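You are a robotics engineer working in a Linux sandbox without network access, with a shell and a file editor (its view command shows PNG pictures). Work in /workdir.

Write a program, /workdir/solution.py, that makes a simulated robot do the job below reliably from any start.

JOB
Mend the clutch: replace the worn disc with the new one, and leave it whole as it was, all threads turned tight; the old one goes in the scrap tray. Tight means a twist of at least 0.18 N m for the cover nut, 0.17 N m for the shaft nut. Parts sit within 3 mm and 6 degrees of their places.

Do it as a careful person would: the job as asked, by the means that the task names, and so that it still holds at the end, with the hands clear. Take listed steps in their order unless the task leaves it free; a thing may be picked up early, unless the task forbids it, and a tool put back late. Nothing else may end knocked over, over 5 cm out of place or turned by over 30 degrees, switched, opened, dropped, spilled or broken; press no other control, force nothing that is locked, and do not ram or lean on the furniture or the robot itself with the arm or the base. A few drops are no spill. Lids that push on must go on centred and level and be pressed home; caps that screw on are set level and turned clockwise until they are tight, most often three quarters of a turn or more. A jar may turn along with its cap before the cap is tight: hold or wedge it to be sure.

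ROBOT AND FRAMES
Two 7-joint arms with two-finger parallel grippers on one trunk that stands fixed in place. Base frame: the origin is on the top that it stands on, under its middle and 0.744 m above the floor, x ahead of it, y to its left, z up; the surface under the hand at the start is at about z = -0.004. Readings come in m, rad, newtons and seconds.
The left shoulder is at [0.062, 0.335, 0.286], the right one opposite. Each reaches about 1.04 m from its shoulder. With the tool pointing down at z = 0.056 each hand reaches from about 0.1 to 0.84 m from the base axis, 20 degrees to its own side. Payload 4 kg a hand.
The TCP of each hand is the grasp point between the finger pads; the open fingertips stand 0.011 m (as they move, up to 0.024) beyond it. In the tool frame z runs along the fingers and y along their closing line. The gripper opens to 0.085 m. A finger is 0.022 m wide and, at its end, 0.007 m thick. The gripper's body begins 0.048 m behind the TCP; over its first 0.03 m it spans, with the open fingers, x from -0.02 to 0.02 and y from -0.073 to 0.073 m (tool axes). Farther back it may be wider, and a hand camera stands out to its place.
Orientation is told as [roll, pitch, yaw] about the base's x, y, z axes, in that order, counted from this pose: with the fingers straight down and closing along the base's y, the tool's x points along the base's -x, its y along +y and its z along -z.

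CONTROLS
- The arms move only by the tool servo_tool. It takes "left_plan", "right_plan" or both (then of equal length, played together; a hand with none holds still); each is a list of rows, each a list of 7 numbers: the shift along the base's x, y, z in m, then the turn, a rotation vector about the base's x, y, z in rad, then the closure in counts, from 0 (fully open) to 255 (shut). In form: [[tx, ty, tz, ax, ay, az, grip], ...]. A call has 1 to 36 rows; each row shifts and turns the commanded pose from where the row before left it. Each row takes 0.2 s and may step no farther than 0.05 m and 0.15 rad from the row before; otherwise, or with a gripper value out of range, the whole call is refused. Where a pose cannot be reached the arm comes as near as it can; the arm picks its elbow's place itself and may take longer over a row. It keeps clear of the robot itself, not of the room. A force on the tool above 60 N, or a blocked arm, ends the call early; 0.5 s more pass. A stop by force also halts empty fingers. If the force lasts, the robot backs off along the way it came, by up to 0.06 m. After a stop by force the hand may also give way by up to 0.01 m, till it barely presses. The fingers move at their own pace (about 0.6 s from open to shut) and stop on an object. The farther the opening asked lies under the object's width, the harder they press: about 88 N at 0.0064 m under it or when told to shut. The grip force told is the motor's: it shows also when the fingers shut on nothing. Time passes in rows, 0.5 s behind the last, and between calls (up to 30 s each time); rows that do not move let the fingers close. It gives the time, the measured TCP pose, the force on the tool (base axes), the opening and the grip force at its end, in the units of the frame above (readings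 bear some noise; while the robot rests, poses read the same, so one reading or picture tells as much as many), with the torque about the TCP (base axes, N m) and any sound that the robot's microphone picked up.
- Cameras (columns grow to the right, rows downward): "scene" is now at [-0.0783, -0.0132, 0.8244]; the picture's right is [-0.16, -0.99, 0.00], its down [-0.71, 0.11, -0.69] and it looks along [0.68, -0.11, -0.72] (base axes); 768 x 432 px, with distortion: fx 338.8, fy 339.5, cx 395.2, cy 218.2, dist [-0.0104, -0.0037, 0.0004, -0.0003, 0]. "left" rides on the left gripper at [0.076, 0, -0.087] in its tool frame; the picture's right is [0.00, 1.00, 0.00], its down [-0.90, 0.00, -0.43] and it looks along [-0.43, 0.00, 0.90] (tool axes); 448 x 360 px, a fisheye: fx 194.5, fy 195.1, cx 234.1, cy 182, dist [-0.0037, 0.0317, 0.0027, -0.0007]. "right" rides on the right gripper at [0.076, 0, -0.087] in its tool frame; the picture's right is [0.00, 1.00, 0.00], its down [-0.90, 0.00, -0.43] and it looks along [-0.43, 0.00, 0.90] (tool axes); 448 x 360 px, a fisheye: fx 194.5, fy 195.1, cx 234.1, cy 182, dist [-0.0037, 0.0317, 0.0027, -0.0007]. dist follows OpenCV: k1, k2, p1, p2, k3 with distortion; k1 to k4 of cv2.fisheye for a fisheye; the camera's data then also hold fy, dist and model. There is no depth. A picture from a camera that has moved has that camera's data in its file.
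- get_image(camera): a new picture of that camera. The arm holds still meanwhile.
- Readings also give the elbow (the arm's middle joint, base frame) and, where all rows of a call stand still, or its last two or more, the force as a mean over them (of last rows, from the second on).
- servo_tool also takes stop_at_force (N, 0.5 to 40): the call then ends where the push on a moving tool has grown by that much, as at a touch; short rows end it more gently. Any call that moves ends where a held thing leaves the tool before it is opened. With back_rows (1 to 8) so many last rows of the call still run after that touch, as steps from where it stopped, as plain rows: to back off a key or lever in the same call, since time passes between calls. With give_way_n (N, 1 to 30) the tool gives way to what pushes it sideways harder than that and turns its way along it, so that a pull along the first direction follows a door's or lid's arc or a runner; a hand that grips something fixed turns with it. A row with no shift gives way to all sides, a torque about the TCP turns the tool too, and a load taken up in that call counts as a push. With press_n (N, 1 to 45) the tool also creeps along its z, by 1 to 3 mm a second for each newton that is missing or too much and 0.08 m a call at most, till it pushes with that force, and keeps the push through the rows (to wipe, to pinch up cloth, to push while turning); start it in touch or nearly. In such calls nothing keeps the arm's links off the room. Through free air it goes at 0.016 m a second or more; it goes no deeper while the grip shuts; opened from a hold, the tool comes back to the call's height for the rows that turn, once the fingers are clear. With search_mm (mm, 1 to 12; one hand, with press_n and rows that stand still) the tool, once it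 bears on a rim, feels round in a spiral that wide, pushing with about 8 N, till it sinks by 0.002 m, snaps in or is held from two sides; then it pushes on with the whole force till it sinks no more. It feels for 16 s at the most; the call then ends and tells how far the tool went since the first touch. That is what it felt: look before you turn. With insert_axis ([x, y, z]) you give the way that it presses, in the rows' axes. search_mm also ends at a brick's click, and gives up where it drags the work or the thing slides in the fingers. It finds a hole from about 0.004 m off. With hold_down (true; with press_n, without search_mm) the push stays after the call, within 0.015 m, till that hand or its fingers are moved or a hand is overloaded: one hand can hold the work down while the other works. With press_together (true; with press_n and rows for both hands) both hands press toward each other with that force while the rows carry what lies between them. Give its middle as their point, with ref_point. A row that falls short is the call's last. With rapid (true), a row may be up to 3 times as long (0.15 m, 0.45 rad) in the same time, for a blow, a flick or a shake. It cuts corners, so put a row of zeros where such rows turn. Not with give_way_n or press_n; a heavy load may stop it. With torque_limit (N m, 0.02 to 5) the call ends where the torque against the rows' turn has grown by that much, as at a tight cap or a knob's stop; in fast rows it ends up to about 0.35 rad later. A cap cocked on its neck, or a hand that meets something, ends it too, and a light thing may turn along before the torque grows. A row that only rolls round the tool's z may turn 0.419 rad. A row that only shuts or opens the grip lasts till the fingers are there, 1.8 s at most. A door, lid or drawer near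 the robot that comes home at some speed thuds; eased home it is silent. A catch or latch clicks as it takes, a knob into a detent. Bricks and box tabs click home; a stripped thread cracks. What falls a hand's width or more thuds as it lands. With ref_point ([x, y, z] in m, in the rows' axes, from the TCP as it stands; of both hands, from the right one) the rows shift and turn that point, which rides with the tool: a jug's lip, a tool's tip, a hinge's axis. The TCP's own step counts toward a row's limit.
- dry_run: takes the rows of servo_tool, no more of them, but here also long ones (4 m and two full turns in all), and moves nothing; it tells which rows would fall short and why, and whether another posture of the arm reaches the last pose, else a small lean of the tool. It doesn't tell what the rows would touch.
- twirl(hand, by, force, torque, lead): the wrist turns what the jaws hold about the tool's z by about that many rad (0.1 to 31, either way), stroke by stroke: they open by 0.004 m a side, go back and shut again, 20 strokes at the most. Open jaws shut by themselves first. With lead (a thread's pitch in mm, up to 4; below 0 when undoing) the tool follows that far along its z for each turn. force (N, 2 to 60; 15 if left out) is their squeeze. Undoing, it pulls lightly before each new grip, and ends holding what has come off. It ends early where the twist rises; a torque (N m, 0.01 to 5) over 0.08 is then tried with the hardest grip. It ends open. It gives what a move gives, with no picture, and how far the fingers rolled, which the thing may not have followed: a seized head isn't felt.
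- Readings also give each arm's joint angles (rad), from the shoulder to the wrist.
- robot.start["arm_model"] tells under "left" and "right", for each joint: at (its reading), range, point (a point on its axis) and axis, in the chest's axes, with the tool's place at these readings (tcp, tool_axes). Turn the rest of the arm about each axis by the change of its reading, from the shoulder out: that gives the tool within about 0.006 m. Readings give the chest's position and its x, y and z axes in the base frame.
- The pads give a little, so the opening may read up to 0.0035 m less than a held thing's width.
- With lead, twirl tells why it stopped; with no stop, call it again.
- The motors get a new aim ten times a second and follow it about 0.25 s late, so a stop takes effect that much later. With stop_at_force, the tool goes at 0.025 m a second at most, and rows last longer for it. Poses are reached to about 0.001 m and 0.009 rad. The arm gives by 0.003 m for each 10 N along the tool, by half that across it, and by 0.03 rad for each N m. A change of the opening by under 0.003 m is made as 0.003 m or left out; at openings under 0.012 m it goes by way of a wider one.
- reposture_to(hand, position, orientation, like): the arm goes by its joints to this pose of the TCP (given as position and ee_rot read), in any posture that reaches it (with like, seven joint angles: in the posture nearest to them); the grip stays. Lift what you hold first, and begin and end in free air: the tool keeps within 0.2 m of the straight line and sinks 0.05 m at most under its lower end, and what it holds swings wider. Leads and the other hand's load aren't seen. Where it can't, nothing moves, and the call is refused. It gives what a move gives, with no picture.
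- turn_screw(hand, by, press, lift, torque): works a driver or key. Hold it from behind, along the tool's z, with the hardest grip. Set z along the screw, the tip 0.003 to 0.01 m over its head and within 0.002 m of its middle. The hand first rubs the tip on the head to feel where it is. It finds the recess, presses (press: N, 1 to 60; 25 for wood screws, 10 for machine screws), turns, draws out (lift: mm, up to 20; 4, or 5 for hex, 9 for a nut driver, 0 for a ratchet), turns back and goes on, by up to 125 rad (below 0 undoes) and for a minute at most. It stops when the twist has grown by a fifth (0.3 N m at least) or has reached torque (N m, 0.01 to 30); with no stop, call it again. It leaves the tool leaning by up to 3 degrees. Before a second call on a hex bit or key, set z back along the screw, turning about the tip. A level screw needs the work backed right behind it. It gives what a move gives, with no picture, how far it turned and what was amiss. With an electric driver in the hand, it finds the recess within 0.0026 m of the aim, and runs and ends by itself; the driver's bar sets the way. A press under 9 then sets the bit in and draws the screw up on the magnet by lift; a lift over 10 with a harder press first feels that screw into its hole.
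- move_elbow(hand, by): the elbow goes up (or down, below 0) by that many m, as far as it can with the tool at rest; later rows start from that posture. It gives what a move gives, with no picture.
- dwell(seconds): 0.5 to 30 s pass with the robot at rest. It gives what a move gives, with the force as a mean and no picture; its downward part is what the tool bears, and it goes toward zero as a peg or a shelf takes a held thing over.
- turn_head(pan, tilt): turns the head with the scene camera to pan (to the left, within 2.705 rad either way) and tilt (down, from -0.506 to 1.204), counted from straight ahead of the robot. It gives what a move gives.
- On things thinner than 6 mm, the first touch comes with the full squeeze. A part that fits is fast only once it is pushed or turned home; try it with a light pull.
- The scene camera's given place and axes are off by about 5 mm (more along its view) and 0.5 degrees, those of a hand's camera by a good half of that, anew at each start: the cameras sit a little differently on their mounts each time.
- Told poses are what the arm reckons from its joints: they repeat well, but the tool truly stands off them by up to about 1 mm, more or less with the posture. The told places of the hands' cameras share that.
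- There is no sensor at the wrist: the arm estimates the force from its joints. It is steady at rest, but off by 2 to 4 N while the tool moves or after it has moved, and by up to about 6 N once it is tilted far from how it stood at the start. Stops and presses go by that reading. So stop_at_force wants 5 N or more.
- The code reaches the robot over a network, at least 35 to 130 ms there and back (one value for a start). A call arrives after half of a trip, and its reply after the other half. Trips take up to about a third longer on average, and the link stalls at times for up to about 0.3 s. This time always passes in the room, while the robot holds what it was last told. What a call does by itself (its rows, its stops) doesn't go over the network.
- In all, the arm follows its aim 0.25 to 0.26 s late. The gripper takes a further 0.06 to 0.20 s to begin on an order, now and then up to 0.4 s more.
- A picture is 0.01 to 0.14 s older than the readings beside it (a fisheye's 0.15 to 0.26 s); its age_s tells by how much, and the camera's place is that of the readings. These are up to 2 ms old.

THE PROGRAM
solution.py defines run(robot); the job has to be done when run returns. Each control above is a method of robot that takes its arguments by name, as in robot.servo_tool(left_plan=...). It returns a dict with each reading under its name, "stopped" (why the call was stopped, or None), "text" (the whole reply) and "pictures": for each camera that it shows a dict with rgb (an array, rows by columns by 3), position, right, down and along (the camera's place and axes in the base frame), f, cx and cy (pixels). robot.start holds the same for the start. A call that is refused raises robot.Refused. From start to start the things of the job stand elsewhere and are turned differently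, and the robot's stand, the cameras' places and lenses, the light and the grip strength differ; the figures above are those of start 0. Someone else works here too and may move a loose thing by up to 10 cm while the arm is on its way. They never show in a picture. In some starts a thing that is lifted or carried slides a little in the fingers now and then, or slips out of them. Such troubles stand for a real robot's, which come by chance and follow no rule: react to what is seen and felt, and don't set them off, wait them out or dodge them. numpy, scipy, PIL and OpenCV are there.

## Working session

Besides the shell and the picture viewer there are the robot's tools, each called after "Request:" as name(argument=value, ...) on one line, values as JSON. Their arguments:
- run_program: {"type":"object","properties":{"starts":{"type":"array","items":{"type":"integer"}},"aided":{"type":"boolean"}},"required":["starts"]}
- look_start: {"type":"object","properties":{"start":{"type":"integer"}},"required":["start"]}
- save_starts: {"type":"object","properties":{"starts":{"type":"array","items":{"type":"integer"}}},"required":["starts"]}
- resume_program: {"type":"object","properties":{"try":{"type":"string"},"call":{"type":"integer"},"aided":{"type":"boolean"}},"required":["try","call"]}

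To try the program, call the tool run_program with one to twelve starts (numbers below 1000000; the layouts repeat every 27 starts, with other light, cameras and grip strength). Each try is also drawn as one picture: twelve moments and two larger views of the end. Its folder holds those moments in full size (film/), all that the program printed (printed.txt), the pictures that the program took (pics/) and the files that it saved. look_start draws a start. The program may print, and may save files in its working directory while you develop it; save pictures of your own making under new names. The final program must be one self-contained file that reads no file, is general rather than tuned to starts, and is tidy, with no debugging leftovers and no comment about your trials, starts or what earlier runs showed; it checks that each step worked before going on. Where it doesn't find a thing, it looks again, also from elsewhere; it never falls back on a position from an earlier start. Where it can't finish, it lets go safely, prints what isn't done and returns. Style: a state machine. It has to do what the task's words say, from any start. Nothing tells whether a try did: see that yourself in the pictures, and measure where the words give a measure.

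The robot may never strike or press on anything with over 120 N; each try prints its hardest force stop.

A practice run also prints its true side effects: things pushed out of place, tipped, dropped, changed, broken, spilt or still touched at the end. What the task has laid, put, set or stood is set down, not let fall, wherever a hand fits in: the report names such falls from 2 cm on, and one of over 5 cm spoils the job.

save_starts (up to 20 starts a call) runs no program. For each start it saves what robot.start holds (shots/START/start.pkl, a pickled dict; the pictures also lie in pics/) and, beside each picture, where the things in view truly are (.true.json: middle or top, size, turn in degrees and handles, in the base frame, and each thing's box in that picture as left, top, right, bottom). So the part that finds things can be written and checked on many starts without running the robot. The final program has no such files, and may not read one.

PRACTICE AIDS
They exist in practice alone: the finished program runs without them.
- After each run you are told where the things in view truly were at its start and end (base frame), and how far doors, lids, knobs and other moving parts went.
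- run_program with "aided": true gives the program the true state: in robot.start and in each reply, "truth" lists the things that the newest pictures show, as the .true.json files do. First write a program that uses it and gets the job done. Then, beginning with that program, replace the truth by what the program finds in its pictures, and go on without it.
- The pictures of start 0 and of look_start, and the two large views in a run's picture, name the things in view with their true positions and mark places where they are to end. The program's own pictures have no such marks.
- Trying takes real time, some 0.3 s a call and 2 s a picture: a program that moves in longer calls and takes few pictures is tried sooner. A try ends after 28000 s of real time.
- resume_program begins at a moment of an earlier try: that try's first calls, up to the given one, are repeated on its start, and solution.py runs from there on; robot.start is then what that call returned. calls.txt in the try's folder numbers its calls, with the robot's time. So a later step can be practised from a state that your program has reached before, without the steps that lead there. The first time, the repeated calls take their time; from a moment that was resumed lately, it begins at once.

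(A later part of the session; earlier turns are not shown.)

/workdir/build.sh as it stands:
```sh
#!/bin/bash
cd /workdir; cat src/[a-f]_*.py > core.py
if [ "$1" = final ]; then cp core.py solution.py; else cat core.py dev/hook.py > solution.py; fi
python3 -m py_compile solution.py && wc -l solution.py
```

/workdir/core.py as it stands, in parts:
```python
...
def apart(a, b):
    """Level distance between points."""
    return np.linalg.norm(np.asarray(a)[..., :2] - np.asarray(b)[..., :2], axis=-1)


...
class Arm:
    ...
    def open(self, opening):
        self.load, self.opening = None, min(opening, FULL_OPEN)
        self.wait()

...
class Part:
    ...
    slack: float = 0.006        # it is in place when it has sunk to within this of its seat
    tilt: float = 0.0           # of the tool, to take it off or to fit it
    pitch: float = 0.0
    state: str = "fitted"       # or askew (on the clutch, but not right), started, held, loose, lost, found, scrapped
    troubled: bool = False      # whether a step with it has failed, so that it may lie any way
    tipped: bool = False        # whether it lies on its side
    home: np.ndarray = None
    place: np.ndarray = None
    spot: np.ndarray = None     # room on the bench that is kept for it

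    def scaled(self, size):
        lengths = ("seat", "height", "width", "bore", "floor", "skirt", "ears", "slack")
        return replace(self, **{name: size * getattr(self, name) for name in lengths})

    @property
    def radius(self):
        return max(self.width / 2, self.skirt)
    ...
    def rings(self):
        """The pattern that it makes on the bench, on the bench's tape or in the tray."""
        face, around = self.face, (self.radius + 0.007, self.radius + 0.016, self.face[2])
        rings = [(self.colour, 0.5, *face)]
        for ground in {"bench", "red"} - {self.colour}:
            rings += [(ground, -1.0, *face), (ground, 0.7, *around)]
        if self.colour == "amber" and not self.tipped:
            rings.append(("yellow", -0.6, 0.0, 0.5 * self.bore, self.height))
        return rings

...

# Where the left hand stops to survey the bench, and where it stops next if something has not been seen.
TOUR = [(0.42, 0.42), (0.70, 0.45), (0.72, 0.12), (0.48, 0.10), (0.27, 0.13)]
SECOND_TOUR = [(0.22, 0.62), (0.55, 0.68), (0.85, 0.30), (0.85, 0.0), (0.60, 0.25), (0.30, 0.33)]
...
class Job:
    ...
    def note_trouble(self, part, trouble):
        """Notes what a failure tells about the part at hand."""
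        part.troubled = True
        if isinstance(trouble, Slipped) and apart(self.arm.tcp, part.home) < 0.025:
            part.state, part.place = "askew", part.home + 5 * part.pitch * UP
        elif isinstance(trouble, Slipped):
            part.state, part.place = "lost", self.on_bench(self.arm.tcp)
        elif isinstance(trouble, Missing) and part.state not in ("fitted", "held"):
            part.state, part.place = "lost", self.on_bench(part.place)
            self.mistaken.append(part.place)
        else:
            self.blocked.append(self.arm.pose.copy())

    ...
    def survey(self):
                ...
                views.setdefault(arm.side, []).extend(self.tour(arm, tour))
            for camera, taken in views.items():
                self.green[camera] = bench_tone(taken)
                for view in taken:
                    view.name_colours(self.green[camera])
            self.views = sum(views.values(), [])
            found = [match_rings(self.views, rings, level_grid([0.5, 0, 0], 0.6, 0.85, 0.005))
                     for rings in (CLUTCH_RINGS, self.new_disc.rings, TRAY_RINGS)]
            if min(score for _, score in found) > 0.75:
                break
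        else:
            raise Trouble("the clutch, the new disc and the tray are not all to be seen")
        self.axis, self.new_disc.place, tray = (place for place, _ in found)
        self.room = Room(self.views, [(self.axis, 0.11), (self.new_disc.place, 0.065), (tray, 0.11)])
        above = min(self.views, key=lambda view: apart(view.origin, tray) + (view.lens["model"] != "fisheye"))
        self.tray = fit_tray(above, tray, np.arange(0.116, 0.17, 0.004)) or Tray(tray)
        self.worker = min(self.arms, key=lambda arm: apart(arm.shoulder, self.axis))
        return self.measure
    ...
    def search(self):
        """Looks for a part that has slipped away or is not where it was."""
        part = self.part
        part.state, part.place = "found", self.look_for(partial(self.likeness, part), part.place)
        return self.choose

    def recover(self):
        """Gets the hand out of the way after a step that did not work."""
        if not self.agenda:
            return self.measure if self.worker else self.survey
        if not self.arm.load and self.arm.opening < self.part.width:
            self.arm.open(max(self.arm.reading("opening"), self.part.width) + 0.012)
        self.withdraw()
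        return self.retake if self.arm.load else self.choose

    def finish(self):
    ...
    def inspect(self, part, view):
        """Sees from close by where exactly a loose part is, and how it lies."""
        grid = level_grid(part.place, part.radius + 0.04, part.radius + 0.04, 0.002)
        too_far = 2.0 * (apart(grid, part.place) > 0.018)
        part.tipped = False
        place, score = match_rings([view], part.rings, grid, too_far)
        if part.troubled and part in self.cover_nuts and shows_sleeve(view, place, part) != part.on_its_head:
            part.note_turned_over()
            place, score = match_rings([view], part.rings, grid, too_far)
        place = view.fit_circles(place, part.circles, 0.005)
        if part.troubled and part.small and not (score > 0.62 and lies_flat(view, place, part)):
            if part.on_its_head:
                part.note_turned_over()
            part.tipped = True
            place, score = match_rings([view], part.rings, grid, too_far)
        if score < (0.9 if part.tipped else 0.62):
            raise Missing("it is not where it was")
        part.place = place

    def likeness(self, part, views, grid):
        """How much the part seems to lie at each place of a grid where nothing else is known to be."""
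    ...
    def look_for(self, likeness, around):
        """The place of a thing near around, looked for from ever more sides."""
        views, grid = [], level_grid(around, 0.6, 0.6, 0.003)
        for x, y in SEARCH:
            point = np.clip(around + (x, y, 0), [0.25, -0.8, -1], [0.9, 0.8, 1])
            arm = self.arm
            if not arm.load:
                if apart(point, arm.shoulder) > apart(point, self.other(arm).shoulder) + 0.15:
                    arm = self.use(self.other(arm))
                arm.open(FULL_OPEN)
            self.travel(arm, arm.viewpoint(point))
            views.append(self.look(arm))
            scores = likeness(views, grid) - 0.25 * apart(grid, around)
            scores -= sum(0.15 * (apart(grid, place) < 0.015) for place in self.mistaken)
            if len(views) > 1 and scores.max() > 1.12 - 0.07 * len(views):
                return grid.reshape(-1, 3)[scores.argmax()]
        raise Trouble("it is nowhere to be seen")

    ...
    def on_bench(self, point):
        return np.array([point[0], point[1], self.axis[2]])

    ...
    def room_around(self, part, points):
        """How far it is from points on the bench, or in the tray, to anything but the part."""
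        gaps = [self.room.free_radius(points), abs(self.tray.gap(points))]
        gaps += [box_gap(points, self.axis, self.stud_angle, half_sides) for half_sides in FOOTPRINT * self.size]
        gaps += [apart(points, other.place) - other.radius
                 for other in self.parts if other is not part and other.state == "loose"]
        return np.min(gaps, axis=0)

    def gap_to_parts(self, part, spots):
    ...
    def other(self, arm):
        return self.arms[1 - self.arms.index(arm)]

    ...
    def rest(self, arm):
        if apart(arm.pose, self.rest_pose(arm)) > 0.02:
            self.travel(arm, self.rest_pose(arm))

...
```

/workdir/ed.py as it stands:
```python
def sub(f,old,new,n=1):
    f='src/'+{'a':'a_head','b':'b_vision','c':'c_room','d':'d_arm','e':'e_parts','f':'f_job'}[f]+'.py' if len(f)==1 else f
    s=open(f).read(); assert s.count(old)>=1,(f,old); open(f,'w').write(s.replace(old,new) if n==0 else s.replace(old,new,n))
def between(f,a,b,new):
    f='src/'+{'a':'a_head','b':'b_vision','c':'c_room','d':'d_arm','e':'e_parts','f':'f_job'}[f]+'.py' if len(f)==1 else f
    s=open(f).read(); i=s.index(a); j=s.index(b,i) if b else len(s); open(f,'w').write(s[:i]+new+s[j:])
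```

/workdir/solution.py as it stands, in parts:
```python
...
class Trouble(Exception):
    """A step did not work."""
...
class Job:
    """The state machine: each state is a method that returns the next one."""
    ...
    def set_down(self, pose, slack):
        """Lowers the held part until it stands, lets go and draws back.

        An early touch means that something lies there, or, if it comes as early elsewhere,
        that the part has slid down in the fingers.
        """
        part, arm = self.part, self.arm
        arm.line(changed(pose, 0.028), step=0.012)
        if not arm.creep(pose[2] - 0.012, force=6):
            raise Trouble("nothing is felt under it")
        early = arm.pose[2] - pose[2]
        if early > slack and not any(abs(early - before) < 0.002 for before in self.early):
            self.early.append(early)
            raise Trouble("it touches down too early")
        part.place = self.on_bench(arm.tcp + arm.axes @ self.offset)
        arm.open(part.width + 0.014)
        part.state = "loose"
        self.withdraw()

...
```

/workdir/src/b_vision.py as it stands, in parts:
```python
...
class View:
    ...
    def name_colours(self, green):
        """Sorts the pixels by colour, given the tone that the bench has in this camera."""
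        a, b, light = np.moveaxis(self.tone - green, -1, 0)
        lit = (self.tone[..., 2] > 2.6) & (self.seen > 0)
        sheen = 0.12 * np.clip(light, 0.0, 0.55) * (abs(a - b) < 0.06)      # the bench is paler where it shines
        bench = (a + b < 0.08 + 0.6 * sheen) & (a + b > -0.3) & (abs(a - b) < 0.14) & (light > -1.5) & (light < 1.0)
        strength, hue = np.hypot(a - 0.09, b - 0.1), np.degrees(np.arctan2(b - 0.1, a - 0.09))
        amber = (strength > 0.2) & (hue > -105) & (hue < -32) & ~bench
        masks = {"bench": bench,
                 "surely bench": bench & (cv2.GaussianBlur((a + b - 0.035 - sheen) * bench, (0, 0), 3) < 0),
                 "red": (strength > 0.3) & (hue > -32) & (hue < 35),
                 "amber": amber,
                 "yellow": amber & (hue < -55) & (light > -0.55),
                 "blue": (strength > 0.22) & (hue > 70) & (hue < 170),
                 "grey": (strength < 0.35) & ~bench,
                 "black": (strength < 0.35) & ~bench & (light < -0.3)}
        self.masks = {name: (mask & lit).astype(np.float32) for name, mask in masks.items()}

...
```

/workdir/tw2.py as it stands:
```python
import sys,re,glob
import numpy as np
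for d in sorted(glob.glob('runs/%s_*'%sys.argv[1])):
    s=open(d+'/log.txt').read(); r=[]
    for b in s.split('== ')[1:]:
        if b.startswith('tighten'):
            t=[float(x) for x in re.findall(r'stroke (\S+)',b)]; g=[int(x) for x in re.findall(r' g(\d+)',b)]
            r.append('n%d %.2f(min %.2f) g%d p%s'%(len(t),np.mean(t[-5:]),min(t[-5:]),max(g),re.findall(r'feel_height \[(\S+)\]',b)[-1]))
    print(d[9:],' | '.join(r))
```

```bash
cd /workdir && cat ev1.py; echo ------; cat ev.py; echo -----; cat drops.py; echo ----; cat dev/exp4.py
```

```text
exec(open('ev.py').read())
rng=np.random.default_rng(0); R=[]
for run,c,n,vs in episodes(RUNS[int(sys.argv[1])::2]):
    J=job_at(run,c); lost=J.part; around=lost.place.copy(); T=[t for v in vs for t in v.truth]
    for part in J.parts:
        if part.state not in('loose','lost'): continue
        others=[p.place for p in J.parts if p is not part and p.name==part.name]
        ts=[t for t in T if t['name']==NAMES.get(part.name,part.name) and all(apart(t['centre'],o)>.01 for o in others)]
        t=ts[-1] if ts else None
        if part is not lost and (t is None or apart(t['centre'],around)>.22): continue
        J.part=part; grid=level_grid(around,.6,.6,.003); true=apart(grid,t['centre'])<.015 if t else np.zeros(grid.shape[:2],bool); out=[]
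        for k in [len(vs)]:
            sc=J.likeness(part,vs[:k],grid)-0.25*apart(grid,around); f=np.where(apart(grid,t['centre'])<.015+part.radius if t else false_(true),-9,sc) if t else sc
            out.append((k,sc[true].max() if true.any() else -9,f.max(),grid.reshape(-1,3)[f.argmax()][:2].round(2)))
        ok=t and t.get('tilt',0)%180<6; R.append((part.name,ok,out[0][1],out[0][2]))
        if not ok or any(a<b+.1 and b>.7 for _,a,b,_ in out): print(run[-2:],c,part.name,'*'*(part is lost),t and (np.round(t['centre'][:2],2).tolist(),t.get('tilt')),' '.join('%d: %.2f / %.2f %s'%o for o in out))
for n in sorted({r[0] for r in R}): a=np.array([r[2:] for r in R if r[0]==n and r[1]]); print(n,len(a),'true',np.percentile(a[:,0],[10,50]).round(2),'false',np.percentile(a[:,1],[50,100]).round(2))
------
"""collect search episodes for offline tests"""
exec(open('ds.py').read()); exec(open('off.py').read())
def episodes(runs):
    for run in runs:
        log=open(f'runs/{run}/log.txt').read(); V=list(shots(run,want=lambda s,n:s=='search')); seen=set()
        S=[(int(m[3]),m[1],m[2]) for m in re.finditer(r'^== (\w+) (.*) t=\d+ call (\d+)',log,re.M)]
        for (c,s,n),(c2,_,_) in zip(S,S[1:]):
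            if s!='search': continue
            vs=[v for v in V if c<v.call<=c2]
            if len(vs)<2: continue
            key=(n,tuple(np.round(vs[0].tcp[:2],1)))
            if key in seen: continue
            seen.add(key); yield run,c,n,vs
_jobs={}
def job_at(run,c):
    if run not in _jobs: _jobs.clear(); _jobs[run]=job(run,c),pickle.load(open(f'runs/{run}/states.pkl','rb'))
    J,S=_jobs[run]; d,arms,parts,agenda,part,*_=pickle.loads(S[c]); J.tray=Tray(**d['tray'])
    for p,x in zip(J.parts,parts): p.__dict__.update({k:x[k] for k in('state','place','spot','home')})
    J.part=J.parts[part]; J.mistaken=[]; return J
RUNS=['023_start33','023_start35','023_start36','023_start49']+['024_start%d'%s for s in(54,71,75,76,79)]
-----
import re,sys,glob
for f in sorted(sum([glob.glob(f'runs/{a}*/log.txt') for a in sys.argv[1:]],[])):
    L=open(f).read().split('\n'); print(f, re.findall(r'size \S+ (\[.*?\])','\n'.join(L))[-1:])
    for i,l in enumerate(L):
        if 'slipped out' not in l: continue
        pos=re.findall(r'> \[(.*?)\]',L[i-1]); T=''; fails=[]; end='?'; views=0
        for m in L[i+1:]:
            t=re.search(r'T(\[.*?\]) y\S+ (t\S+)',m)
            if 'seen_in_hand' in m: end='OK'; break
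            if 'give_up' in m: end='LOST'; break
            if t and views<3: T=t[1]+t[2]
            if ' pic ' in m: views+=1
            if m.startswith('!!'): fails.append(m.split(': ')[1][:22])
        T=T or ''.join(re.findall(r'T(\[.*?\]) y\S+ (t\S+)',L[i-1])[0]) if 'T[' in L[i-1] or T else ''
        print(' ',L[i-1].split()[0],l[3:].split(':')[0],'' if 'DROP' in L[i-2] else 'REAL',[int(float(x)) for x in pos[0].split()],'->',T,end,'v%d'%views,fails or '')
----

_rng = np.random.default_rng(int(_time.time() * 1000) % 2**31); _I = {'left': None, 'count': {}}
_th = Job.take_hold
def _take_hold(self, part, arm, tilt):
    _th(self, part, arm, tilt); key = (id(part), self.agenda[0][1]); n = _I['count'][key] = _I['count'].get(key, 0) + 1
    p = _P.get(part.name, _P['*']) * (n <= 2) * (self.failures < 4)
    _I['left'] = int(_rng.integers(1, 16)) if _rng.random() < p else None; _I['z'] = arm.tcp[2]
Job.take_hold = _take_hold
def _inject(name, k):
    J = _J[0]
    if name != 'servo_tool' or _I['left'] is None or not J.arm.load: return
    key = J.arm.side + '_plan'
    if key not in k: return
    P = np.array(k[key]); z = J.arm.tcp[2] + np.cumsum(P[:, 2])
    if 'stop_at_force' in k and P[0, 2] < 0: _I['left'] = None; return
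    for i in range(len(P)):
        if np.linalg.norm(P[i, :3]) > .002 and z[i] > _I['z'] + .02: _I['left'] -= .5 if 'stop_at_force' in k else 1
        if _I['left'] <= 0:
            P = np.vstack([P[:i + 3], np.zeros((3, 7))])[:i + 3]; P[i:, 6] = 255 * (1 - (J.part.width + .007) / FULL_OPEN); k[key] = P.tolist(); _I['left'] = None
            _w('  DROP', J.part.name, _mm(J.arm.tcp + P[:i + 1, :3].sum(0))); return
```

```bash
cd /workdir && echo "RUNS+=[f[5:] for f in sorted(glob.glob('runs/032_*'))]" >> ev.py && cat > ev.sh <<'E'
./build.sh >/dev/null; (python3 ev1.py 0 > /tmp/e0.txt 2>&1 & python3 ev1.py 1 > /tmp/e1.txt 2>&1; wait); cat /tmp/e0.txt /tmp/e1.txt | cut -c1-110
E
time bash ev.sh > /tmp/base.txt; grep -v "None " /tmp/base.txt | tail -70
```

```text
75 325 spacer  ([0.22, 0.7], 0) 2: 0.82 / 1.09 [0.25 0.52]
75 325 cover nut * ([0.24, 0.52], 59) 2: 1.04 / 0.58 [0.11 0.38]
75 550 worn disc * ([0.24, 0.53], 19) 3: 1.10 / 0.52 [0.6  0.22]
75 581 spacer  ([0.22, 0.7], 0) 2: 0.84 / 1.07 [0.14 0.48]
75 663 spacer  ([0.22, 0.7], 0) 8: 0.87 / 1.03 [0.14 0.48]
75 663 cover nut  ([0.39, 0.69], 0) 8: 1.07 / 1.10 [0.29 0.75]
75 663 cover nut  ([0.39, 0.69], 0) 8: 1.07 / 1.10 [0.29 0.75]
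75 663 spring * ([0.3, 0.74], 90) 8: 1.09 / 0.57 [0.39 0.69]
79 328 cover nut * ([0.04, 0.23], 90) 3: 0.70 / 0.60 [-0.01 -0.06]
12 536 cover nut  ([0.7, -0.56], 0) 3: 0.78 / 0.95 [ 0.66 -0.57]
12 536 cover nut * ([0.66, -0.57], 90) 3: 0.95 / 0.77 [ 0.83 -0.15]
30 246 spacer  ([0.84, -0.32], 0) 3: 1.10 / 1.03 [ 0.85 -0.63]
30 246 cover nut * ([0.86, -0.63], 90) 3: 0.92 / 0.79 [0.71 0.11]
30 966 pulley * ([2.19, 2.6], 180) 8: -9.00 / 0.70 [0.77 0.06]
30 1012 pulley * ([2.19, 2.6], 180) 6: -9.00 / 0.73 [0.8 0.1]
30 1091 pulley * ([2.19, 2.6], 180) 6: -9.00 / 0.79 [0.81 0.09]
cover 6 true [0.93 1.02] false [0.46 0.52]
cover nut 6 true [0.87 1.06] false [0.86 1.1 ]
new disc 3 true [1.06 1.17] false [0.62 0.67]
pulley 13 true [-9.    0.96] false [0.57 1.04]
shaft nut 12 true [-1.47  0.96] false [0.53 0.69]
spacer 10 true [0.84 1.1 ] false [0.91 1.09]
spring 5 true [-1.94  0.78] false [0.53 0.57]
worn disc 2 true [1.12 1.14] false [0.51 0.54]
71 416 new disc * ([0.75, -0.1], 11) 3: 0.90 / 0.58 [ 0.75 -0.04]
71 471 cover nut  ([0.72, -0.16], 0) 7: 1.07 / 1.07 [ 0.88 -0.17]
71 471 spring * ([0.88, -0.17], 90) 7: 1.07 / 0.47 [ 0.74 -0.41]
76 140 shaft nut * ([0.72, -0.38], 9) 3: 0.94 / 0.55 [ 0.66 -0.56]
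76 309 shaft nut  ([0.72, -0.38], 9) 3: 0.85 / 0.55 [ 0.66 -0.56]
76 309 cover nut  ([0.58, -0.64], 0) 3: 0.67 / 0.77 [ 0.71 -0.41]
76 436 shaft nut  ([0.72, -0.38], 9) 3: 0.87 / 0.57 [ 0.9  -0.48]
76 436 cover nut  ([0.71, -0.41], 180) 3: 0.79 / 1.11 [ 0.9  -0.48]
76 494 shaft nut  ([0.72, -0.38], 9) 2: 0.72 / 0.55 [ 0.76 -0.84]
76 494 spacer  ([0.84, -0.32], 0) 2: 1.05 / 1.01 [ 0.71 -0.41]
76 524 shaft nut  ([0.72, -0.38], 9) 2: 0.41 / 0.54 [0.85 0.  ]
76 574 shaft nut  ([0.72, -0.38], 9) 2: 0.89 / 0.51 [ 0.76 -0.84]
76 574 spacer  ([0.84, -0.32], 0) 2: 1.05 / 1.05 [ 0.71 -0.41]
76 596 shaft nut  ([0.72, -0.38], 9) 3: 0.85 / 0.40 [0.67 0.32]
76 596 cover nut * ([0.71, -0.41], 180) 3: 0.56 / 0.70 [0.78 0.04]
76 625 shaft nut  ([0.72, -0.38], 9) 3: 0.84 / 0.46 [ 0.66 -0.56]
76 683 shaft nut  ([0.72, -0.38], 9) 3: 0.86 / 0.56 [ 0.73 -0.  ]
76 1144 shaft nut  ([0.72, -0.38], 9) 3: 0.81 / 0.38 [0.67 0.33]
76 1173 pulley * ([1.42, 2.43], 0) 3: -9.00 / 0.74 [0.8  0.08]
14 354 cover nut  ([0.72, -0.06], 0) 3: 1.00 / 0.95 [ 0.75 -0.06]
14 354 spring * ([0.75, -0.06], 90) 3: 0.96 / 0.50 [ 0.77 -0.7 ]
14 380 spring * ([0.75, -0.06], 90) 4: 1.02 / 0.42 [0.67 0.38]
16 705 spacer * ([0.77, -0.4], 90) 7: 1.08 / 0.54 [0.85 0.25]
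16 741 spacer * ([0.77, -0.4], 90) 8: 1.10 / 0.73 [ 0.64 -0.61]
16 781 spacer * ([0.77, -0.4], 90) 6: 1.04 / 0.86 [ 0.65 -0.61]
25 335 spacer  ([0.86, -0.28], 0) 4: 0.87 / 0.85 [ 0.71 -0.57]
cover 4 true [0.87 0.93] false [0.44 0.51]
cover nut 15 true [0.36 0.77] false [0.68 1.11]
new disc 4 true [1.15 1.16] false [0.27 0.44]
pulley 12 true [-8.05  1.05] false [0.53 1.02]
shaft nut 9 true [0.73 0.83] false [0.59 0.68]
spacer 8 true [0.9  1.07] false [0.86 1.05]
spring 2 true [0.66 0.82] false [0.46 0.53]
worn disc 1 true [0.9 0.9] false [0.49 0.49]
real	2m4.527s
user	3m54.982s
sys	0m2.760s
```

```bash
cd /workdir && python3 - <<'E'
exec(open('ed.py').read())
sub('b','''                 "black": (strength < 0.35) & ~bench & (light < -0.3)}''','''                 "black": (strength < 0.35) & ~bench & (light < -0.3),
                 "black or brass": ((strength < 0.35) & ~bench | amber) & (light < -0.3)}''')
sub('e','''        rings = [(self.colour, 0.5, *face)]
''','''        sleeve_shows = self.colour == "black" and (self.tipped or self.on_its_head)
        rings = [("black or brass" if sleeve_shows else self.colour, 0.5, *face)]
''')
sub('e','''        if self.colour == "amber" and not self.tipped:
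''','''        if self.colour != "amber":
            rings += [("yellow", -0.5, *face), ("yellow", 0.6, *around)]
        elif not self.tipped:
''')
sub('f','''if other is not part and other.state == "loose"]
        return np.min(gaps, axis=0)
''','''if other is not part and other.state in ("loose", "scrapped")]
        return np.min(gaps, axis=0)
''')
sub('f','''        elif isinstance(trouble, Slipped):
            part.state, part.place = "lost", self.on_bench(self.arm.tcp)
        elif isinstance(trouble, Missing) and part.state not in ("fitted", "held"):
            part.state, part.place = "lost", self.on_bench(part.place)
            self.mistaken.append(part.place)
''','''        elif isinstance(trouble, Slipped):
            part.state, part.last_seen = "lost", self.arm.tcp
        elif isinstance(trouble, Missing) and part.state not in ("fitted", "held"):
            self.mistaken.append(part.place)
            part.state, part.last_seen = "lost", part.last_seen if part.state == "found" else part.place
''')
sub('f','''self.look_for(partial(self.likeness, part), part.place)''','''self.look_for(partial(self.likeness, part), self.on_bench(part.last_seen))''')
sub('f','''        part.place = place

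    def likeness''','''        part.place = part.last_seen = place

    def likeness''')
sub('f','(apart(grid, place) < 0.015) for place in self.mistaken','(apart(grid, place) < 0.018) for place in self.mistaken')
sub('e','''    spot: np.ndarray = None     #''','''    last_seen: np.ndarray = None
    spot: np.ndarray = None     #''')
sub('f','''        if not self.agenda:
            return self.measure if self.worker else self.survey
''','''        if not self.agenda:
            if self.worker and self.failures % 3:
                return self.measure
            if self.arm:
                self.rest(self.arm)
            return self.survey
''')
sub('f','''            if min(score for _, score in found) > 0.75:
''','''            if min(score for _, score in found) > 0.75 and (tour is SECOND_TOUR or not self.failures):
''')
sub('f','and where it stops next if something has not been seen.','and where it stops next if that was not enough.')
E
./build.sh; python3 t45.py; bash ev.sh > /tmp/new.txt; grep -v "None " /tmp/new.txt | grep "\*\|true"
```

```text
1727 solution.py
1 true 1.08 other 0.65 [ 0.77 -0.07] thr 1.05 [0.81, 1.2] was [0.34, 0.52] bare 0.095
2 true 1.08 other 0.51 [ 0.09 -0.02] thr 0.98 [0.79, 1.2] was [0.34, 0.52] bare 0.095
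3 true 1.08 other 0.51 [ 0.09 -0.02] thr 0.91 [0.8, 1.2] was [0.34, 0.52] bare 0.095
4 true 1.08 other 0.54 [ 0.83 -0.15] thr 0.84 [0.8, 1.2] was [0.34, 0.52] bare 0.095
5 true 1.08 other 0.54 [ 0.83 -0.15] thr 0.77 [0.8, 1.2] was [0.34, 0.52] bare 0.095
1 true 1.02 other 0.75 [ 0.74 -0.92] thr 1.05 [0.75, 1.15] was [0.16, 0.2] bare 0.139
2 true 1.02 other 0.53 [ 0.8  -0.11] thr 0.98 [0.9, 1.16] was [0.16, 0.2] bare 0.139
3 true 1.02 other 0.63 [ 0.82 -0.24] thr 0.91 [1.05, 1.16] was [0.16, 0.2] bare 0.139
4 true 1.02 other 0.63 [ 0.82 -0.24] thr 0.84 [1.05, 1.16] was [0.16, 0.2] bare 0.139
5 true 1.02 other 0.66 [ 0.82 -0.24] thr 0.77 [1.05, 1.16] was [0.16, 0.2] bare 0.139
6 true 1.04 other 0.66 [ 0.82 -0.24] thr 0.70 [1.08, 1.16] was [0.16, 0.2] bare 0.139
7 true 1.04 other 0.79 [ 0.69 -0.55] thr 0.63 [1.08, 1.16] was [0.16, 0.2] bare 0.139
75 325 cover nut * ([0.24, 0.52], 59) 2: 1.04 / 0.64 [0.16 0.84]
75 550 worn disc * ([0.24, 0.53], 19) 3: 1.10 / 0.54 [0.6  0.22]
75 663 spring * ([0.3, 0.74], 90) 8: 1.09 / 0.57 [0.39 0.69]
79 328 cover nut * ([0.04, 0.23], 90) 3: 0.96 / 0.73 [ 0.25 -0.08]
12 536 cover nut * ([0.66, -0.57], 90) 3: 1.05 / 0.77 [ 0.83 -0.15]
30 246 cover nut * ([0.86, -0.63], 90) 3: 0.97 / 0.79 [0.71 0.11]
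cover 6 true [1.05 1.07] false [0.45 0.52]
cover nut 6 true [1.   1.06] false [0.91 1.1 ]
new disc 3 true [1.06 1.17] false [0.32 0.67]
pulley 13 true [-9.    1.05] false [0.48 0.59]
shaft nut 12 true [-1.47  1.09] false [0.54 0.69]
spacer 10 true [0.84 1.1 ] false [0.91 1.09]
spring 5 true [-1.95  0.78] false [0.49 0.54]
worn disc 2 true [1.12 1.14] false [0.5  0.52]
71 416 new disc * ([0.75, -0.1], 11) 3: 0.90 / 0.22 [ 0.83 -0.52]
71 471 spring * ([0.88, -0.17], 90) 7: 1.07 / 0.47 [ 0.74 -0.41]
76 140 shaft nut * ([0.72, -0.38], 9) 3: 0.94 / 0.53 [0.84 0.  ]
14 354 spring * ([0.75, -0.06], 90) 3: 0.96 / 0.50 [ 0.77 -0.7 ]
14 380 spring * ([0.75, -0.06], 90) 4: 1.02 / 0.34 [ 0.73 -0.34]
16 705 spacer * ([0.77, -0.4], 90) 7: 1.08 / 0.54 [0.85 0.25]
16 741 spacer * ([0.77, -0.4], 90) 8: 1.10 / 0.73 [ 0.64 -0.61]
16 781 spacer * ([0.77, -0.4], 90) 6: 1.04 / 0.86 [ 0.65 -0.61]
cover 4 true [0.9  0.97] false [0.45 0.51]
cover nut 15 true [0.37 1.  ] false [0.61 1.11]
new disc 4 true [1.15 1.16] false [0.27 0.44]
pulley 12 true [-8.05  1.05] false [0.43 0.53]
shaft nut 9 true [0.73 0.84] false [0.53 0.68]
spacer 8 true [0.9  1.07] false [0.86 1.05]
spring 2 true [0.66 0.82] false [0.46 0.53]
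worn disc 1 true [0.9 0.9] false [0.48 0.48]
```

```bash
cd /workdir && python3 - <<'E'
exec(open('ed.py').read())
sub('f','''        part.place = part.last_seen = place
''','''        part.place = place
''')
sub('f','''        part.place = self.on_bench(arm.tcp + arm.axes @ self.offset)
''','''        part.place = part.last_seen = self.on_bench(arm.tcp + arm.axes @ self.offset)
''')
E
./build.sh; cat > dev/exp5.py <<'E'

_ps = Job.parking_spot; _N5 = [0]
def _parking_spot(self, part, grasp):
    if not self.agenda and self.failures < 3:
        self.failures = 2; raise Trouble('FORCED no room')
    return _ps(self, part, grasp)
Job.parking_spot = _parking_spot
E
cat dev/exp5.py >> solution.py; awk 'length>120{print FILENAME": "FNR}' src/*.py; grep -n "last_seen\|__dict__" dev/hook.py | cut -c1-220
```

```text
1727 solution.py
42:    d = {k: v for k, v in J.__dict__.items() if not callable(v) and k not in ('robot', 'room', 'arms', 'grasps', 'views', 'worker', 'arm', 'parts', 'agenda', 'part', 'grasp', 'new_disc')}
43:    d['tray'] = J.tray.__dict__
44:    _states[J.robot.n] = _pk.dumps((d, [{k: v for k, v in a.__dict__.items() if k not in ('robot', 'reply')} for a in J.arms], [p.__dict__ for p in J.parts],
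49:    S = _pk.load(open(path, 'rb')); d, arms, parts, agenda, part, worker, arm, grasp = _pk.loads(S[call]); J.__dict__.update(d)
51:    for a, x in zip(J.arms, arms): a.__dict__.update(x)
53:    for p, x in zip(J.parts, parts): p.__dict__.update({k: v for k, v in x.items() if k in ('state', 'home', 'place', 'spot', 'tipped', 'troubled') or k in ('width', 'skirt') and x['skirt'] or not hasattr(p, k)})
```

Request:
run_program(starts=[139,152])

```text
start 139: the program ran to its end; ended at 1650 s after 935 calls; force stops 0; side effects: none; picture: runs/036_start139/film.png
truly, at the start (base frame, m): clutch cover middle [0.674, -0.267, 0.068], turned 91.0 degrees; belt pulley middle [0.674, -0.267, 0.112], turned 91.0 degrees; cover nut middle [0.676, -0.343, 0.063], turned -169.0 degrees; cover nut middle [0.672, -0.192, 0.061], turned 91.0 degrees; shaft nut middle [0.674, -0.267, 0.128], turned 91.0 degrees; scrap tray top [0.857, -0.044, 0.004], turned 126.0 degrees; leaflet middle [0.463, -0.343, 0.133], turned 91.0 degrees; tension nut middle [0.292, -0.292, 0.015], turned -89.0 degrees; tension nut middle [0.291, -0.235, 0.015], turned -89.0 degrees; tension nut middle [0.294, -0.35, 0.015], turned -89.0 degrees; leaflet middle [0.523, 0.099, 0.133], turned -89.0 degrees; beehive spring middle [0.235, -0.294, 0.016], turned -89.0 degrees; beehive spring middle [0.233, -0.236, 0.016], turned -89.0 degrees; beehive spring middle [0.236, -0.351, 0.016], turned -89.0 degrees; spring board middle [0.235, -0.294, 0.004], turned -89.0 degrees; seat bush middle [0.178, -0.295, 0.012], turned -89.0 degrees
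truly, at the end (base frame, m): clutch cover middle [0.675, -0.267, 0.068], turned 92.0 degrees; belt pulley middle [0.675, -0.267, 0.112], turned 91.0 degrees; cover nut middle [0.676, -0.343, 0.061], turned -36.0 degrees; cover nut middle [0.672, -0.192, 0.061], turned 157.0 degrees; shaft nut middle [0.674, -0.267, 0.128], turned 37.0 degrees; worn disc middle [0.859, -0.044, 0.014], turned 90.0 degrees; scrap tray top [0.857, -0.044, 0.004], turned 126.0 degrees; leaflet middle [0.427, -0.784, 0.133], turned -89.0 degrees; leaflet middle [0.339, 1.014, 0.133], turned -89.0 degrees; trims board middle [0.208, -0.86, 0.019], turned -89.0 degrees; leaflet middle [0.384, 0.575, 0.133], turned 91.0 degrees; waistband patch middle [0.256, -0.651, 0.018], turned -89.0 degrees
measure: FORCED no room
The new disc is in, the nuts are tight and the worn disc lies in the scrap tray.

start 152: the program ran to its end; ended at 1635 s after 920 calls; force stops 0; side effects: none; picture: runs/036_start152/film.png
truly, at the start (base frame, m): clutch cover middle [0.703, -0.29, 0.058], turned 96.0 degrees; belt pulley middle [0.703, -0.29, 0.1], turned 96.0 degrees; cover nut middle [0.71, -0.363, 0.052], turned -132.0 degrees; cover nut middle [0.696, -0.216, 0.051], turned 96.0 degrees; shaft nut middle [0.703, -0.29, 0.116], turned 96.0 degrees; leaflet middle [0.526, 0.065, 0.114], turned -84.0 degrees; leaflet middle [0.521, -0.381, 0.114], turned 94.0 degrees; tension nut middle [0.327, -0.342, 0.007], turned -84.0 degrees; tension nut middle [0.333, -0.402, 0.007], turned -84.0 degrees; tension nut middle [0.321, -0.282, 0.007], turned -84.0 degrees; felt washer middle [0.282, 0.105, 0.009], turned -84.0 degrees; felt washer middle [0.276, 0.165, 0.009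], turned -84.0 degrees; beehive spring middle [0.267, -0.348, 0.007], turned -84.0 degrees; beehive spring middle [0.273, -0.408, 0.007], turned -84.0 degrees; beehive spring middle [0.261, -0.288, 0.007], turned -84.0 degrees; spring board middle [0.267, -0.348, -0.005], turned -84.0 degrees
truly, at the end (base frame, m): clutch cover middle [0.704, -0.29, 0.058], turned 96.0 degrees; belt pulley middle [0.703, -0.289, 0.1], turned 96.0 degrees; cover nut middle [0.71, -0.363, 0.051], turned -36.0 degrees; cover nut middle [0.696, -0.216, 0.051], turned -10.0 degrees; shaft nut middle [0.703, -0.29, 0.116], turned -37.0 degrees; worn disc middle [0.745, -0.04, 0.005], turned 165.0 degrees; scrap tray top [0.745, -0.051, -0.005], turned -105.0 degrees; leaflet middle [0.275, 0.964, 0.114], turned -84.0 degrees; leaflet middle [0.494, -0.823, 0.114], turned -84.0 degrees; pocket sample middle [0.216, -0.714, 0.01], turned -84.0 degrees; waistband patch middle [0.318, -0.704, 0.01], turned -84.0 degrees; trims board middle [0.281, -0.915, 0.011], turned -84.0 degrees
measure: FORCED no room
The new disc is in, the nuts are tight and the worn disc lies in the scrap tray.
```

```bash
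cd /workdir && python3 tw2.py 036; ./build.sh; echo "_P={'cover nut':.5,'cover':0,'pulley':0,'*':.08}" >> solution.py; cat dev/exp4.py >> solution.py; python3 -m py_compile solution.py
```

```text
start139 n12 0.47(min 0.37) g32 p0.7 | n12 0.49(min 0.45) g31 p0.6 | n17 0.75(min 0.70) g50 p0.6
start152 n12 1.00(min 0.89) g62 p0.6 | n11 0.79(min 0.70) g61 p0.4 | n13 1.06(min 0.94) g61 p0.5
1727 solution.py
```

Request:
run_program(starts=[139,146,153,155], aided=true)

```text
start 139: the program ran to its end; ended at 711 s after 436 calls; force stops 0; side effects: none; picture: runs/037_start139/film.png
truly, at the start (base frame, m): clutch cover middle [0.674, -0.267, 0.068], turned 91.0 degrees; belt pulley middle [0.674, -0.267, 0.112], turned 91.0 degrees; cover nut middle [0.676, -0.343, 0.063], turned -169.0 degrees; cover nut middle [0.672, -0.192, 0.061], turned 91.0 degrees; shaft nut middle [0.674, -0.267, 0.128], turned 91.0 degrees; scrap tray top [0.857, -0.044, 0.004], turned 126.0 degrees; leaflet middle [0.463, -0.343, 0.133], turned 91.0 degrees; tension nut middle [0.292, -0.292, 0.015], turned -89.0 degrees; tension nut middle [0.291, -0.235, 0.015], turned -89.0 degrees; tension nut middle [0.294, -0.35, 0.015], turned -89.0 degrees; leaflet middle [0.523, 0.099, 0.133], turned -89.0 degrees; beehive spring middle [0.235, -0.294, 0.016], turned -89.0 degrees; beehive spring middle [0.233, -0.236, 0.016], turned -89.0 degrees; beehive spring middle [0.236, -0.351, 0.016], turned -89.0 degrees; spring board middle [0.235, -0.294, 0.004], turned -89.0 degrees; seat bush middle [0.178, -0.295, 0.012], turned -89.0 degrees
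truly, at the end (base frame, m): new disc middle [0.77, 0.163, 0.01], turned -176.0 degrees; clutch cover middle [0.674, -0.267, 0.068], turned 91.0 degrees; spacer collar middle [0.82, -0.3, 0.005], turned 87.0 degrees; belt pulley middle [0.841, -0.22, 0.008], turned 94.0 degrees; cover nut middle [0.676, -0.343, 0.063], turned -169.0 degrees; cover nut middle [0.701, -0.498, 0.012], turned 180.0 degrees; shaft nut middle [0.64, -0.517, 0.007], turned -99.0 degrees; scrap tray top [0.857, -0.044, 0.004], turned 126.0 degrees; leaflet middle [0.339, 1.014, 0.133], turned -89.0 degrees; square mast middle [0.687, -0.747, 0.105], turned 91.0 degrees; leaflet middle [0.449, -0.339, 0.133], turned 96.0 degrees; leaflet middle [0.384, 0.575, 0.133], turned 91.0 degrees; overlock cone middle [0.796, -0.694, 0.046], turned 91.0 degrees
park cover nut: it slipped out of the fingers
stand_up cover nut: it slipped out of the fingers
park cover nut: the right arm could not go on
park cover nut: it slipped out of the fingers
pick_up cover nut: the right arm could not go on
recover cover nut: the right arm could not go on
recover cover nut: the right arm could not go on
recover cover nut: the right arm could not go on
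recover cover nut: the right arm could not go on
recover cover nut: the right arm could not go on
recover cover nut: the right arm could not go on
recover cover nut: the right arm could not go on
recover cover nut: the right arm could not go on
Not done: the cover nut is not fitted; the worn disc is not scrapped; the new disc is not fitted; the spacer is not fitted; the pulley is not fitted; the shaft nut is not fitted
give_up cover nut: the right arm could not go on

start 146: the program ran to its end; ended at 1152 s after 666 calls; force stops 0; side effects: none; picture: runs/037_start146/film.png
truly, at the start (base frame, m): clutch cover middle [0.682, -0.25, 0.063], turned 88.0 degrees; belt pulley middle [0.682, -0.25, 0.106], turned 88.0 degrees; cover nut middle [0.679, -0.324, 0.057], turned -110.0 degrees; cover nut middle [0.684, -0.175, 0.056], turned 88.0 degrees; shaft nut middle [0.682, -0.25, 0.122], turned 88.0 degrees; leaflet middle [0.479, -0.336, 0.12], turned 85.0 degrees; tension nut middle [0.297, -0.251, 0.011], turned -92.0 degrees; tension nut middle [0.295, -0.307, 0.011], turned -92.0 degrees; tension nut middle [0.299, -0.195, 0.011], turned -92.0 degrees; beehive spring middle [0.241, -0.249, 0.013], turned -92.0 degrees; beehive spring middle [0.239, -0.305, 0.013], turned -92.0 degrees; beehive spring middle [0.243, -0.193, 0.013], turned -92.0 degrees; spring board middle [0.241, -0.249, 0.0], turned -92.0 degrees; leaflet middle [0.553, 0.125, 0.12], turned -92.0 degrees; seat bush middle [0.185, -0.247, 0.009], turned -92.0 degrees; seat bush middle [0.184, -0.303, 0.009], turned -92.0 degrees
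truly, at the end (base frame, m): new disc middle [0.682, -0.249, 0.039], turned -6.0 degrees; clutch cover middle [0.682, -0.25, 0.063], turned 88.0 degrees; spacer collar middle [0.839, -0.217, 0.0], turned 89.0 degrees; belt pulley middle [0.84, -0.298, 0.003], turned 83.0 degrees; cover nut middle [0.731, -0.42, 0.005], turned -32.0 degrees; shaft nut middle [0.64, -0.538, 0.002], turned -133.0 degrees; worn disc middle [0.806, 0.015, 0.009], turned 103.0 degrees; scrap tray top [0.807, 0.016, -0.001], turned 99.0 degrees; overlock cone middle [0.777, -0.683, 0.043], turned 88.0 degrees; leaflet middle [0.479, -0.341, 0.12], turned 84.0 degrees; overlock cone middle [0.867, -0.686, 0.043], turned 88.0 degrees; mast block middle [0.665, -0.729, 0.008], turned 88.0 degrees; square mast middle [0.665, -0.729, 0.105], turned 88.0 degrees; overlock cone middle [0.774, -0.773, 0.043], turned 88.0 degrees; overlock cone middle [0.864, -0.776, 0.043], turned 88.0 degrees; leaflet middle [0.425, 1.05, 0.12], turned -92.0 degrees
park cover nut: it slipped out of the fingers
pick_up spring: it is not where it was
park spring: it touches down too early
fit cover nut: it slipped out of the fingers
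park cover nut: the right arm could not go on
pick_up cover nut: the fingers did not find it
recover cover nut: row 1 steps farther than a row can; nothing moved
recover cover nut: row 1 steps farther than a row can; nothing moved
recover cover nut: row 1 steps farther than a row can; nothing moved
recover cover nut: row 1 steps farther than a row can; nothing moved
recover cover nut: row 1 steps farther than a row can; nothing moved
recover cover nut: row 1 steps farther than a row can; nothing moved
recover cover nut: row 1 steps farther than a row can; nothing moved
recover cover nut: row 1 steps farther than a row can; nothing moved
recover cover nut: row 1 steps farther than a row can; nothing moved
recover cover nut: row 1 steps farther than a row can; nothing moved
Not done: the cover nut is not fitted; the cover nut is not fitted; the spacer is not fitted; the pulley is not fitted; the shaft nut is not fitted
give_up cover nut: row 1 steps farther than a row can; nothing moved

start 153: the program ran to its end; ended at 1828 s after 944 calls; force stops 0; side effects: none; picture: runs/037_start153/film.png
truly, at the start (base frame, m): clutch cover middle [0.681, -0.308, 0.072], turned 95.0 degrees; belt pulley middle [0.681, -0.308, 0.117], turned 95.0 degrees; cover nut middle [0.688, -0.387, 0.065], turned 117.0 degrees; cover nut middle [0.675, -0.23, 0.065], turned -61.0 degrees; shaft nut middle [0.681, -0.308, 0.134], turned 95.0 degrees; scrap tray top [0.753, -0.113, 0.004], turned -23.0 degrees; leaflet middle [0.509, 0.048, 0.129], turned -85.0 degrees; leaflet middle [0.455, -0.408, 0.129], turned 96.0 degrees; felt washer middle [0.267, 0.092, 0.019], turned -85.0 degrees; felt washer middle [0.262, 0.153, 0.019], turned -85.0 degrees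; tension nut middle [0.295, -0.3, 0.016], turned -85.0 degrees; tension nut middle [0.3, -0.356, 0.016], turned -85.0 degrees; felt washer middle [0.257, 0.214, 0.019], turned -85.0 degrees; tension nut middle [0.305, -0.412, 0.016], turned -85.0 degrees; tension disc middle [0.206, 0.087, 0.019], turned -85.0 degrees; beehive spring middle [0.239, -0.305, 0.018], turned -85.0 degrees
truly, at the end (base frame, m): new disc middle [0.682, -0.309, 0.046], turned 148.0 degrees; clutch spring middle [0.681, -0.309, 0.066], turned 95.0 degrees; clutch cover middle [0.682, -0.309, 0.072], turned 95.0 degrees; spacer collar middle [0.682, -0.308, 0.102], turned 131.0 degrees; belt pulley middle [0.682, -0.308, 0.117], turned 95.0 degrees; cover nut middle [0.688, -0.387, 0.064], turned -12.0 degrees; cover nut middle [0.675, -0.23, 0.064], turned 83.0 degrees; shaft nut middle [0.681, -0.308, 0.134], turned 166.0 degrees; worn disc middle [0.754, -0.116, 0.015], turned 110.0 degrees; scrap tray top [0.753, -0.113, 0.004], turned -23.0 degrees; leaflet middle [0.272, 0.952, 0.129], turned -85.0 degrees; leaflet middle [0.464, -0.839, 0.129], turned -85.0 degrees; waistband patch middle [0.285, -0.709, 0.019], turned -85.0 degrees; pocket sample middle [0.191, -0.717, 0.019], turned -85.0 degrees; trims board middle [0.25, -0.927, 0.018], turned -85.0 degrees; zip sample middle [0.227, -0.634, 0.021], turned -85.0 degrees
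park new disc: it slipped out of the fingers
fit cover nut: it slipped out of the fingers
pick_up spacer: it is not where it was
The new disc is in, the nuts are tight and the worn disc lies in the scrap tray.

start 155: the program ran to its end; ended at 1972 s after 1078 calls; force stops 0; side effects: none; picture: runs/037_start155/film.png
truly, at the start (base frame, m): new disc middle [0.84, -0.234, 0.007], turned 106.0 degrees; clutch cover middle [0.658, -0.293, 0.068], turned 89.0 degrees; belt pulley middle [0.658, -0.293, 0.113], turned 89.0 degrees; cover nut middle [0.657, -0.372, 0.062], turned 67.0 degrees; cover nut middle [0.659, -0.215, 0.062], turned 24.0 degrees; shaft nut middle [0.658, -0.293, 0.13], turned 89.0 degrees; leaflet middle [0.524, 0.079, 0.133], turned -91.0 degrees; leaflet middle [0.443, -0.359, 0.133], turned 89.0 degrees; tension nut middle [0.28, -0.301, 0.012], turned -91.0 degrees; tension nut middle [0.281, -0.239, 0.012], turned -91.0 degrees; tension nut middle [0.279, -0.363, 0.012], turned -91.0 degrees; beehive spring middle [0.218, -0.3, 0.013], turned -91.0 degrees; beehive spring middle [0.219, -0.238, 0.013], turned -91.0 degrees; beehive spring middle [0.217, -0.362, 0.013], turned -91.0 degrees; spring board middle [0.218, -0.3, 0.0], turned -91.0 degrees; felt washer middle [0.285, 0.15, 0.015], turned -91.0 degrees
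truly, at the end (base frame, m): clutch cover middle [0.658, -0.293, 0.068], turned 89.0 degrees; spacer collar middle [0.657, -0.293, 0.098], turned 89.0 degrees; belt pulley middle [0.658, -0.294, 0.113], turned 88.0 degrees; cover nut middle [0.657, -0.372, 0.06], turned -127.0 degrees; cover nut middle [0.659, -0.215, 0.06], turned 73.0 degrees; shaft nut middle [0.658, -0.293, 0.13], turned -108.0 degrees; worn disc middle [0.826, 0.025, 0.011], turned 96.0 degrees; scrap tray top [0.825, 0.025, 0.0], turned 58.0 degrees; leaflet middle [0.387, -0.798, 0.133], turned -91.0 degrees; leaflet middle [0.381, 1.002, 0.133], turned -91.0 degrees; trims board middle [0.165, -0.864, 0.016], turned -91.0 degrees; waistband patch middle [0.224, -0.652, 0.014], turned -91.0 degrees; leaflet middle [0.405, 0.562, 0.133], turned 89.0 degrees
park cover nut: it slipped out of the fingers
park cover nut: it slipped out of the fingers
turn_over cover nut: it slipped out of the fingers
turn_over cover nut: there is no way for the arm
fit cover nut: it slipped out of the fingers
park cover nut: it slipped out of the fingers
The new disc is in, the nuts are tight and the worn disc lies in the scrap tray.
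```

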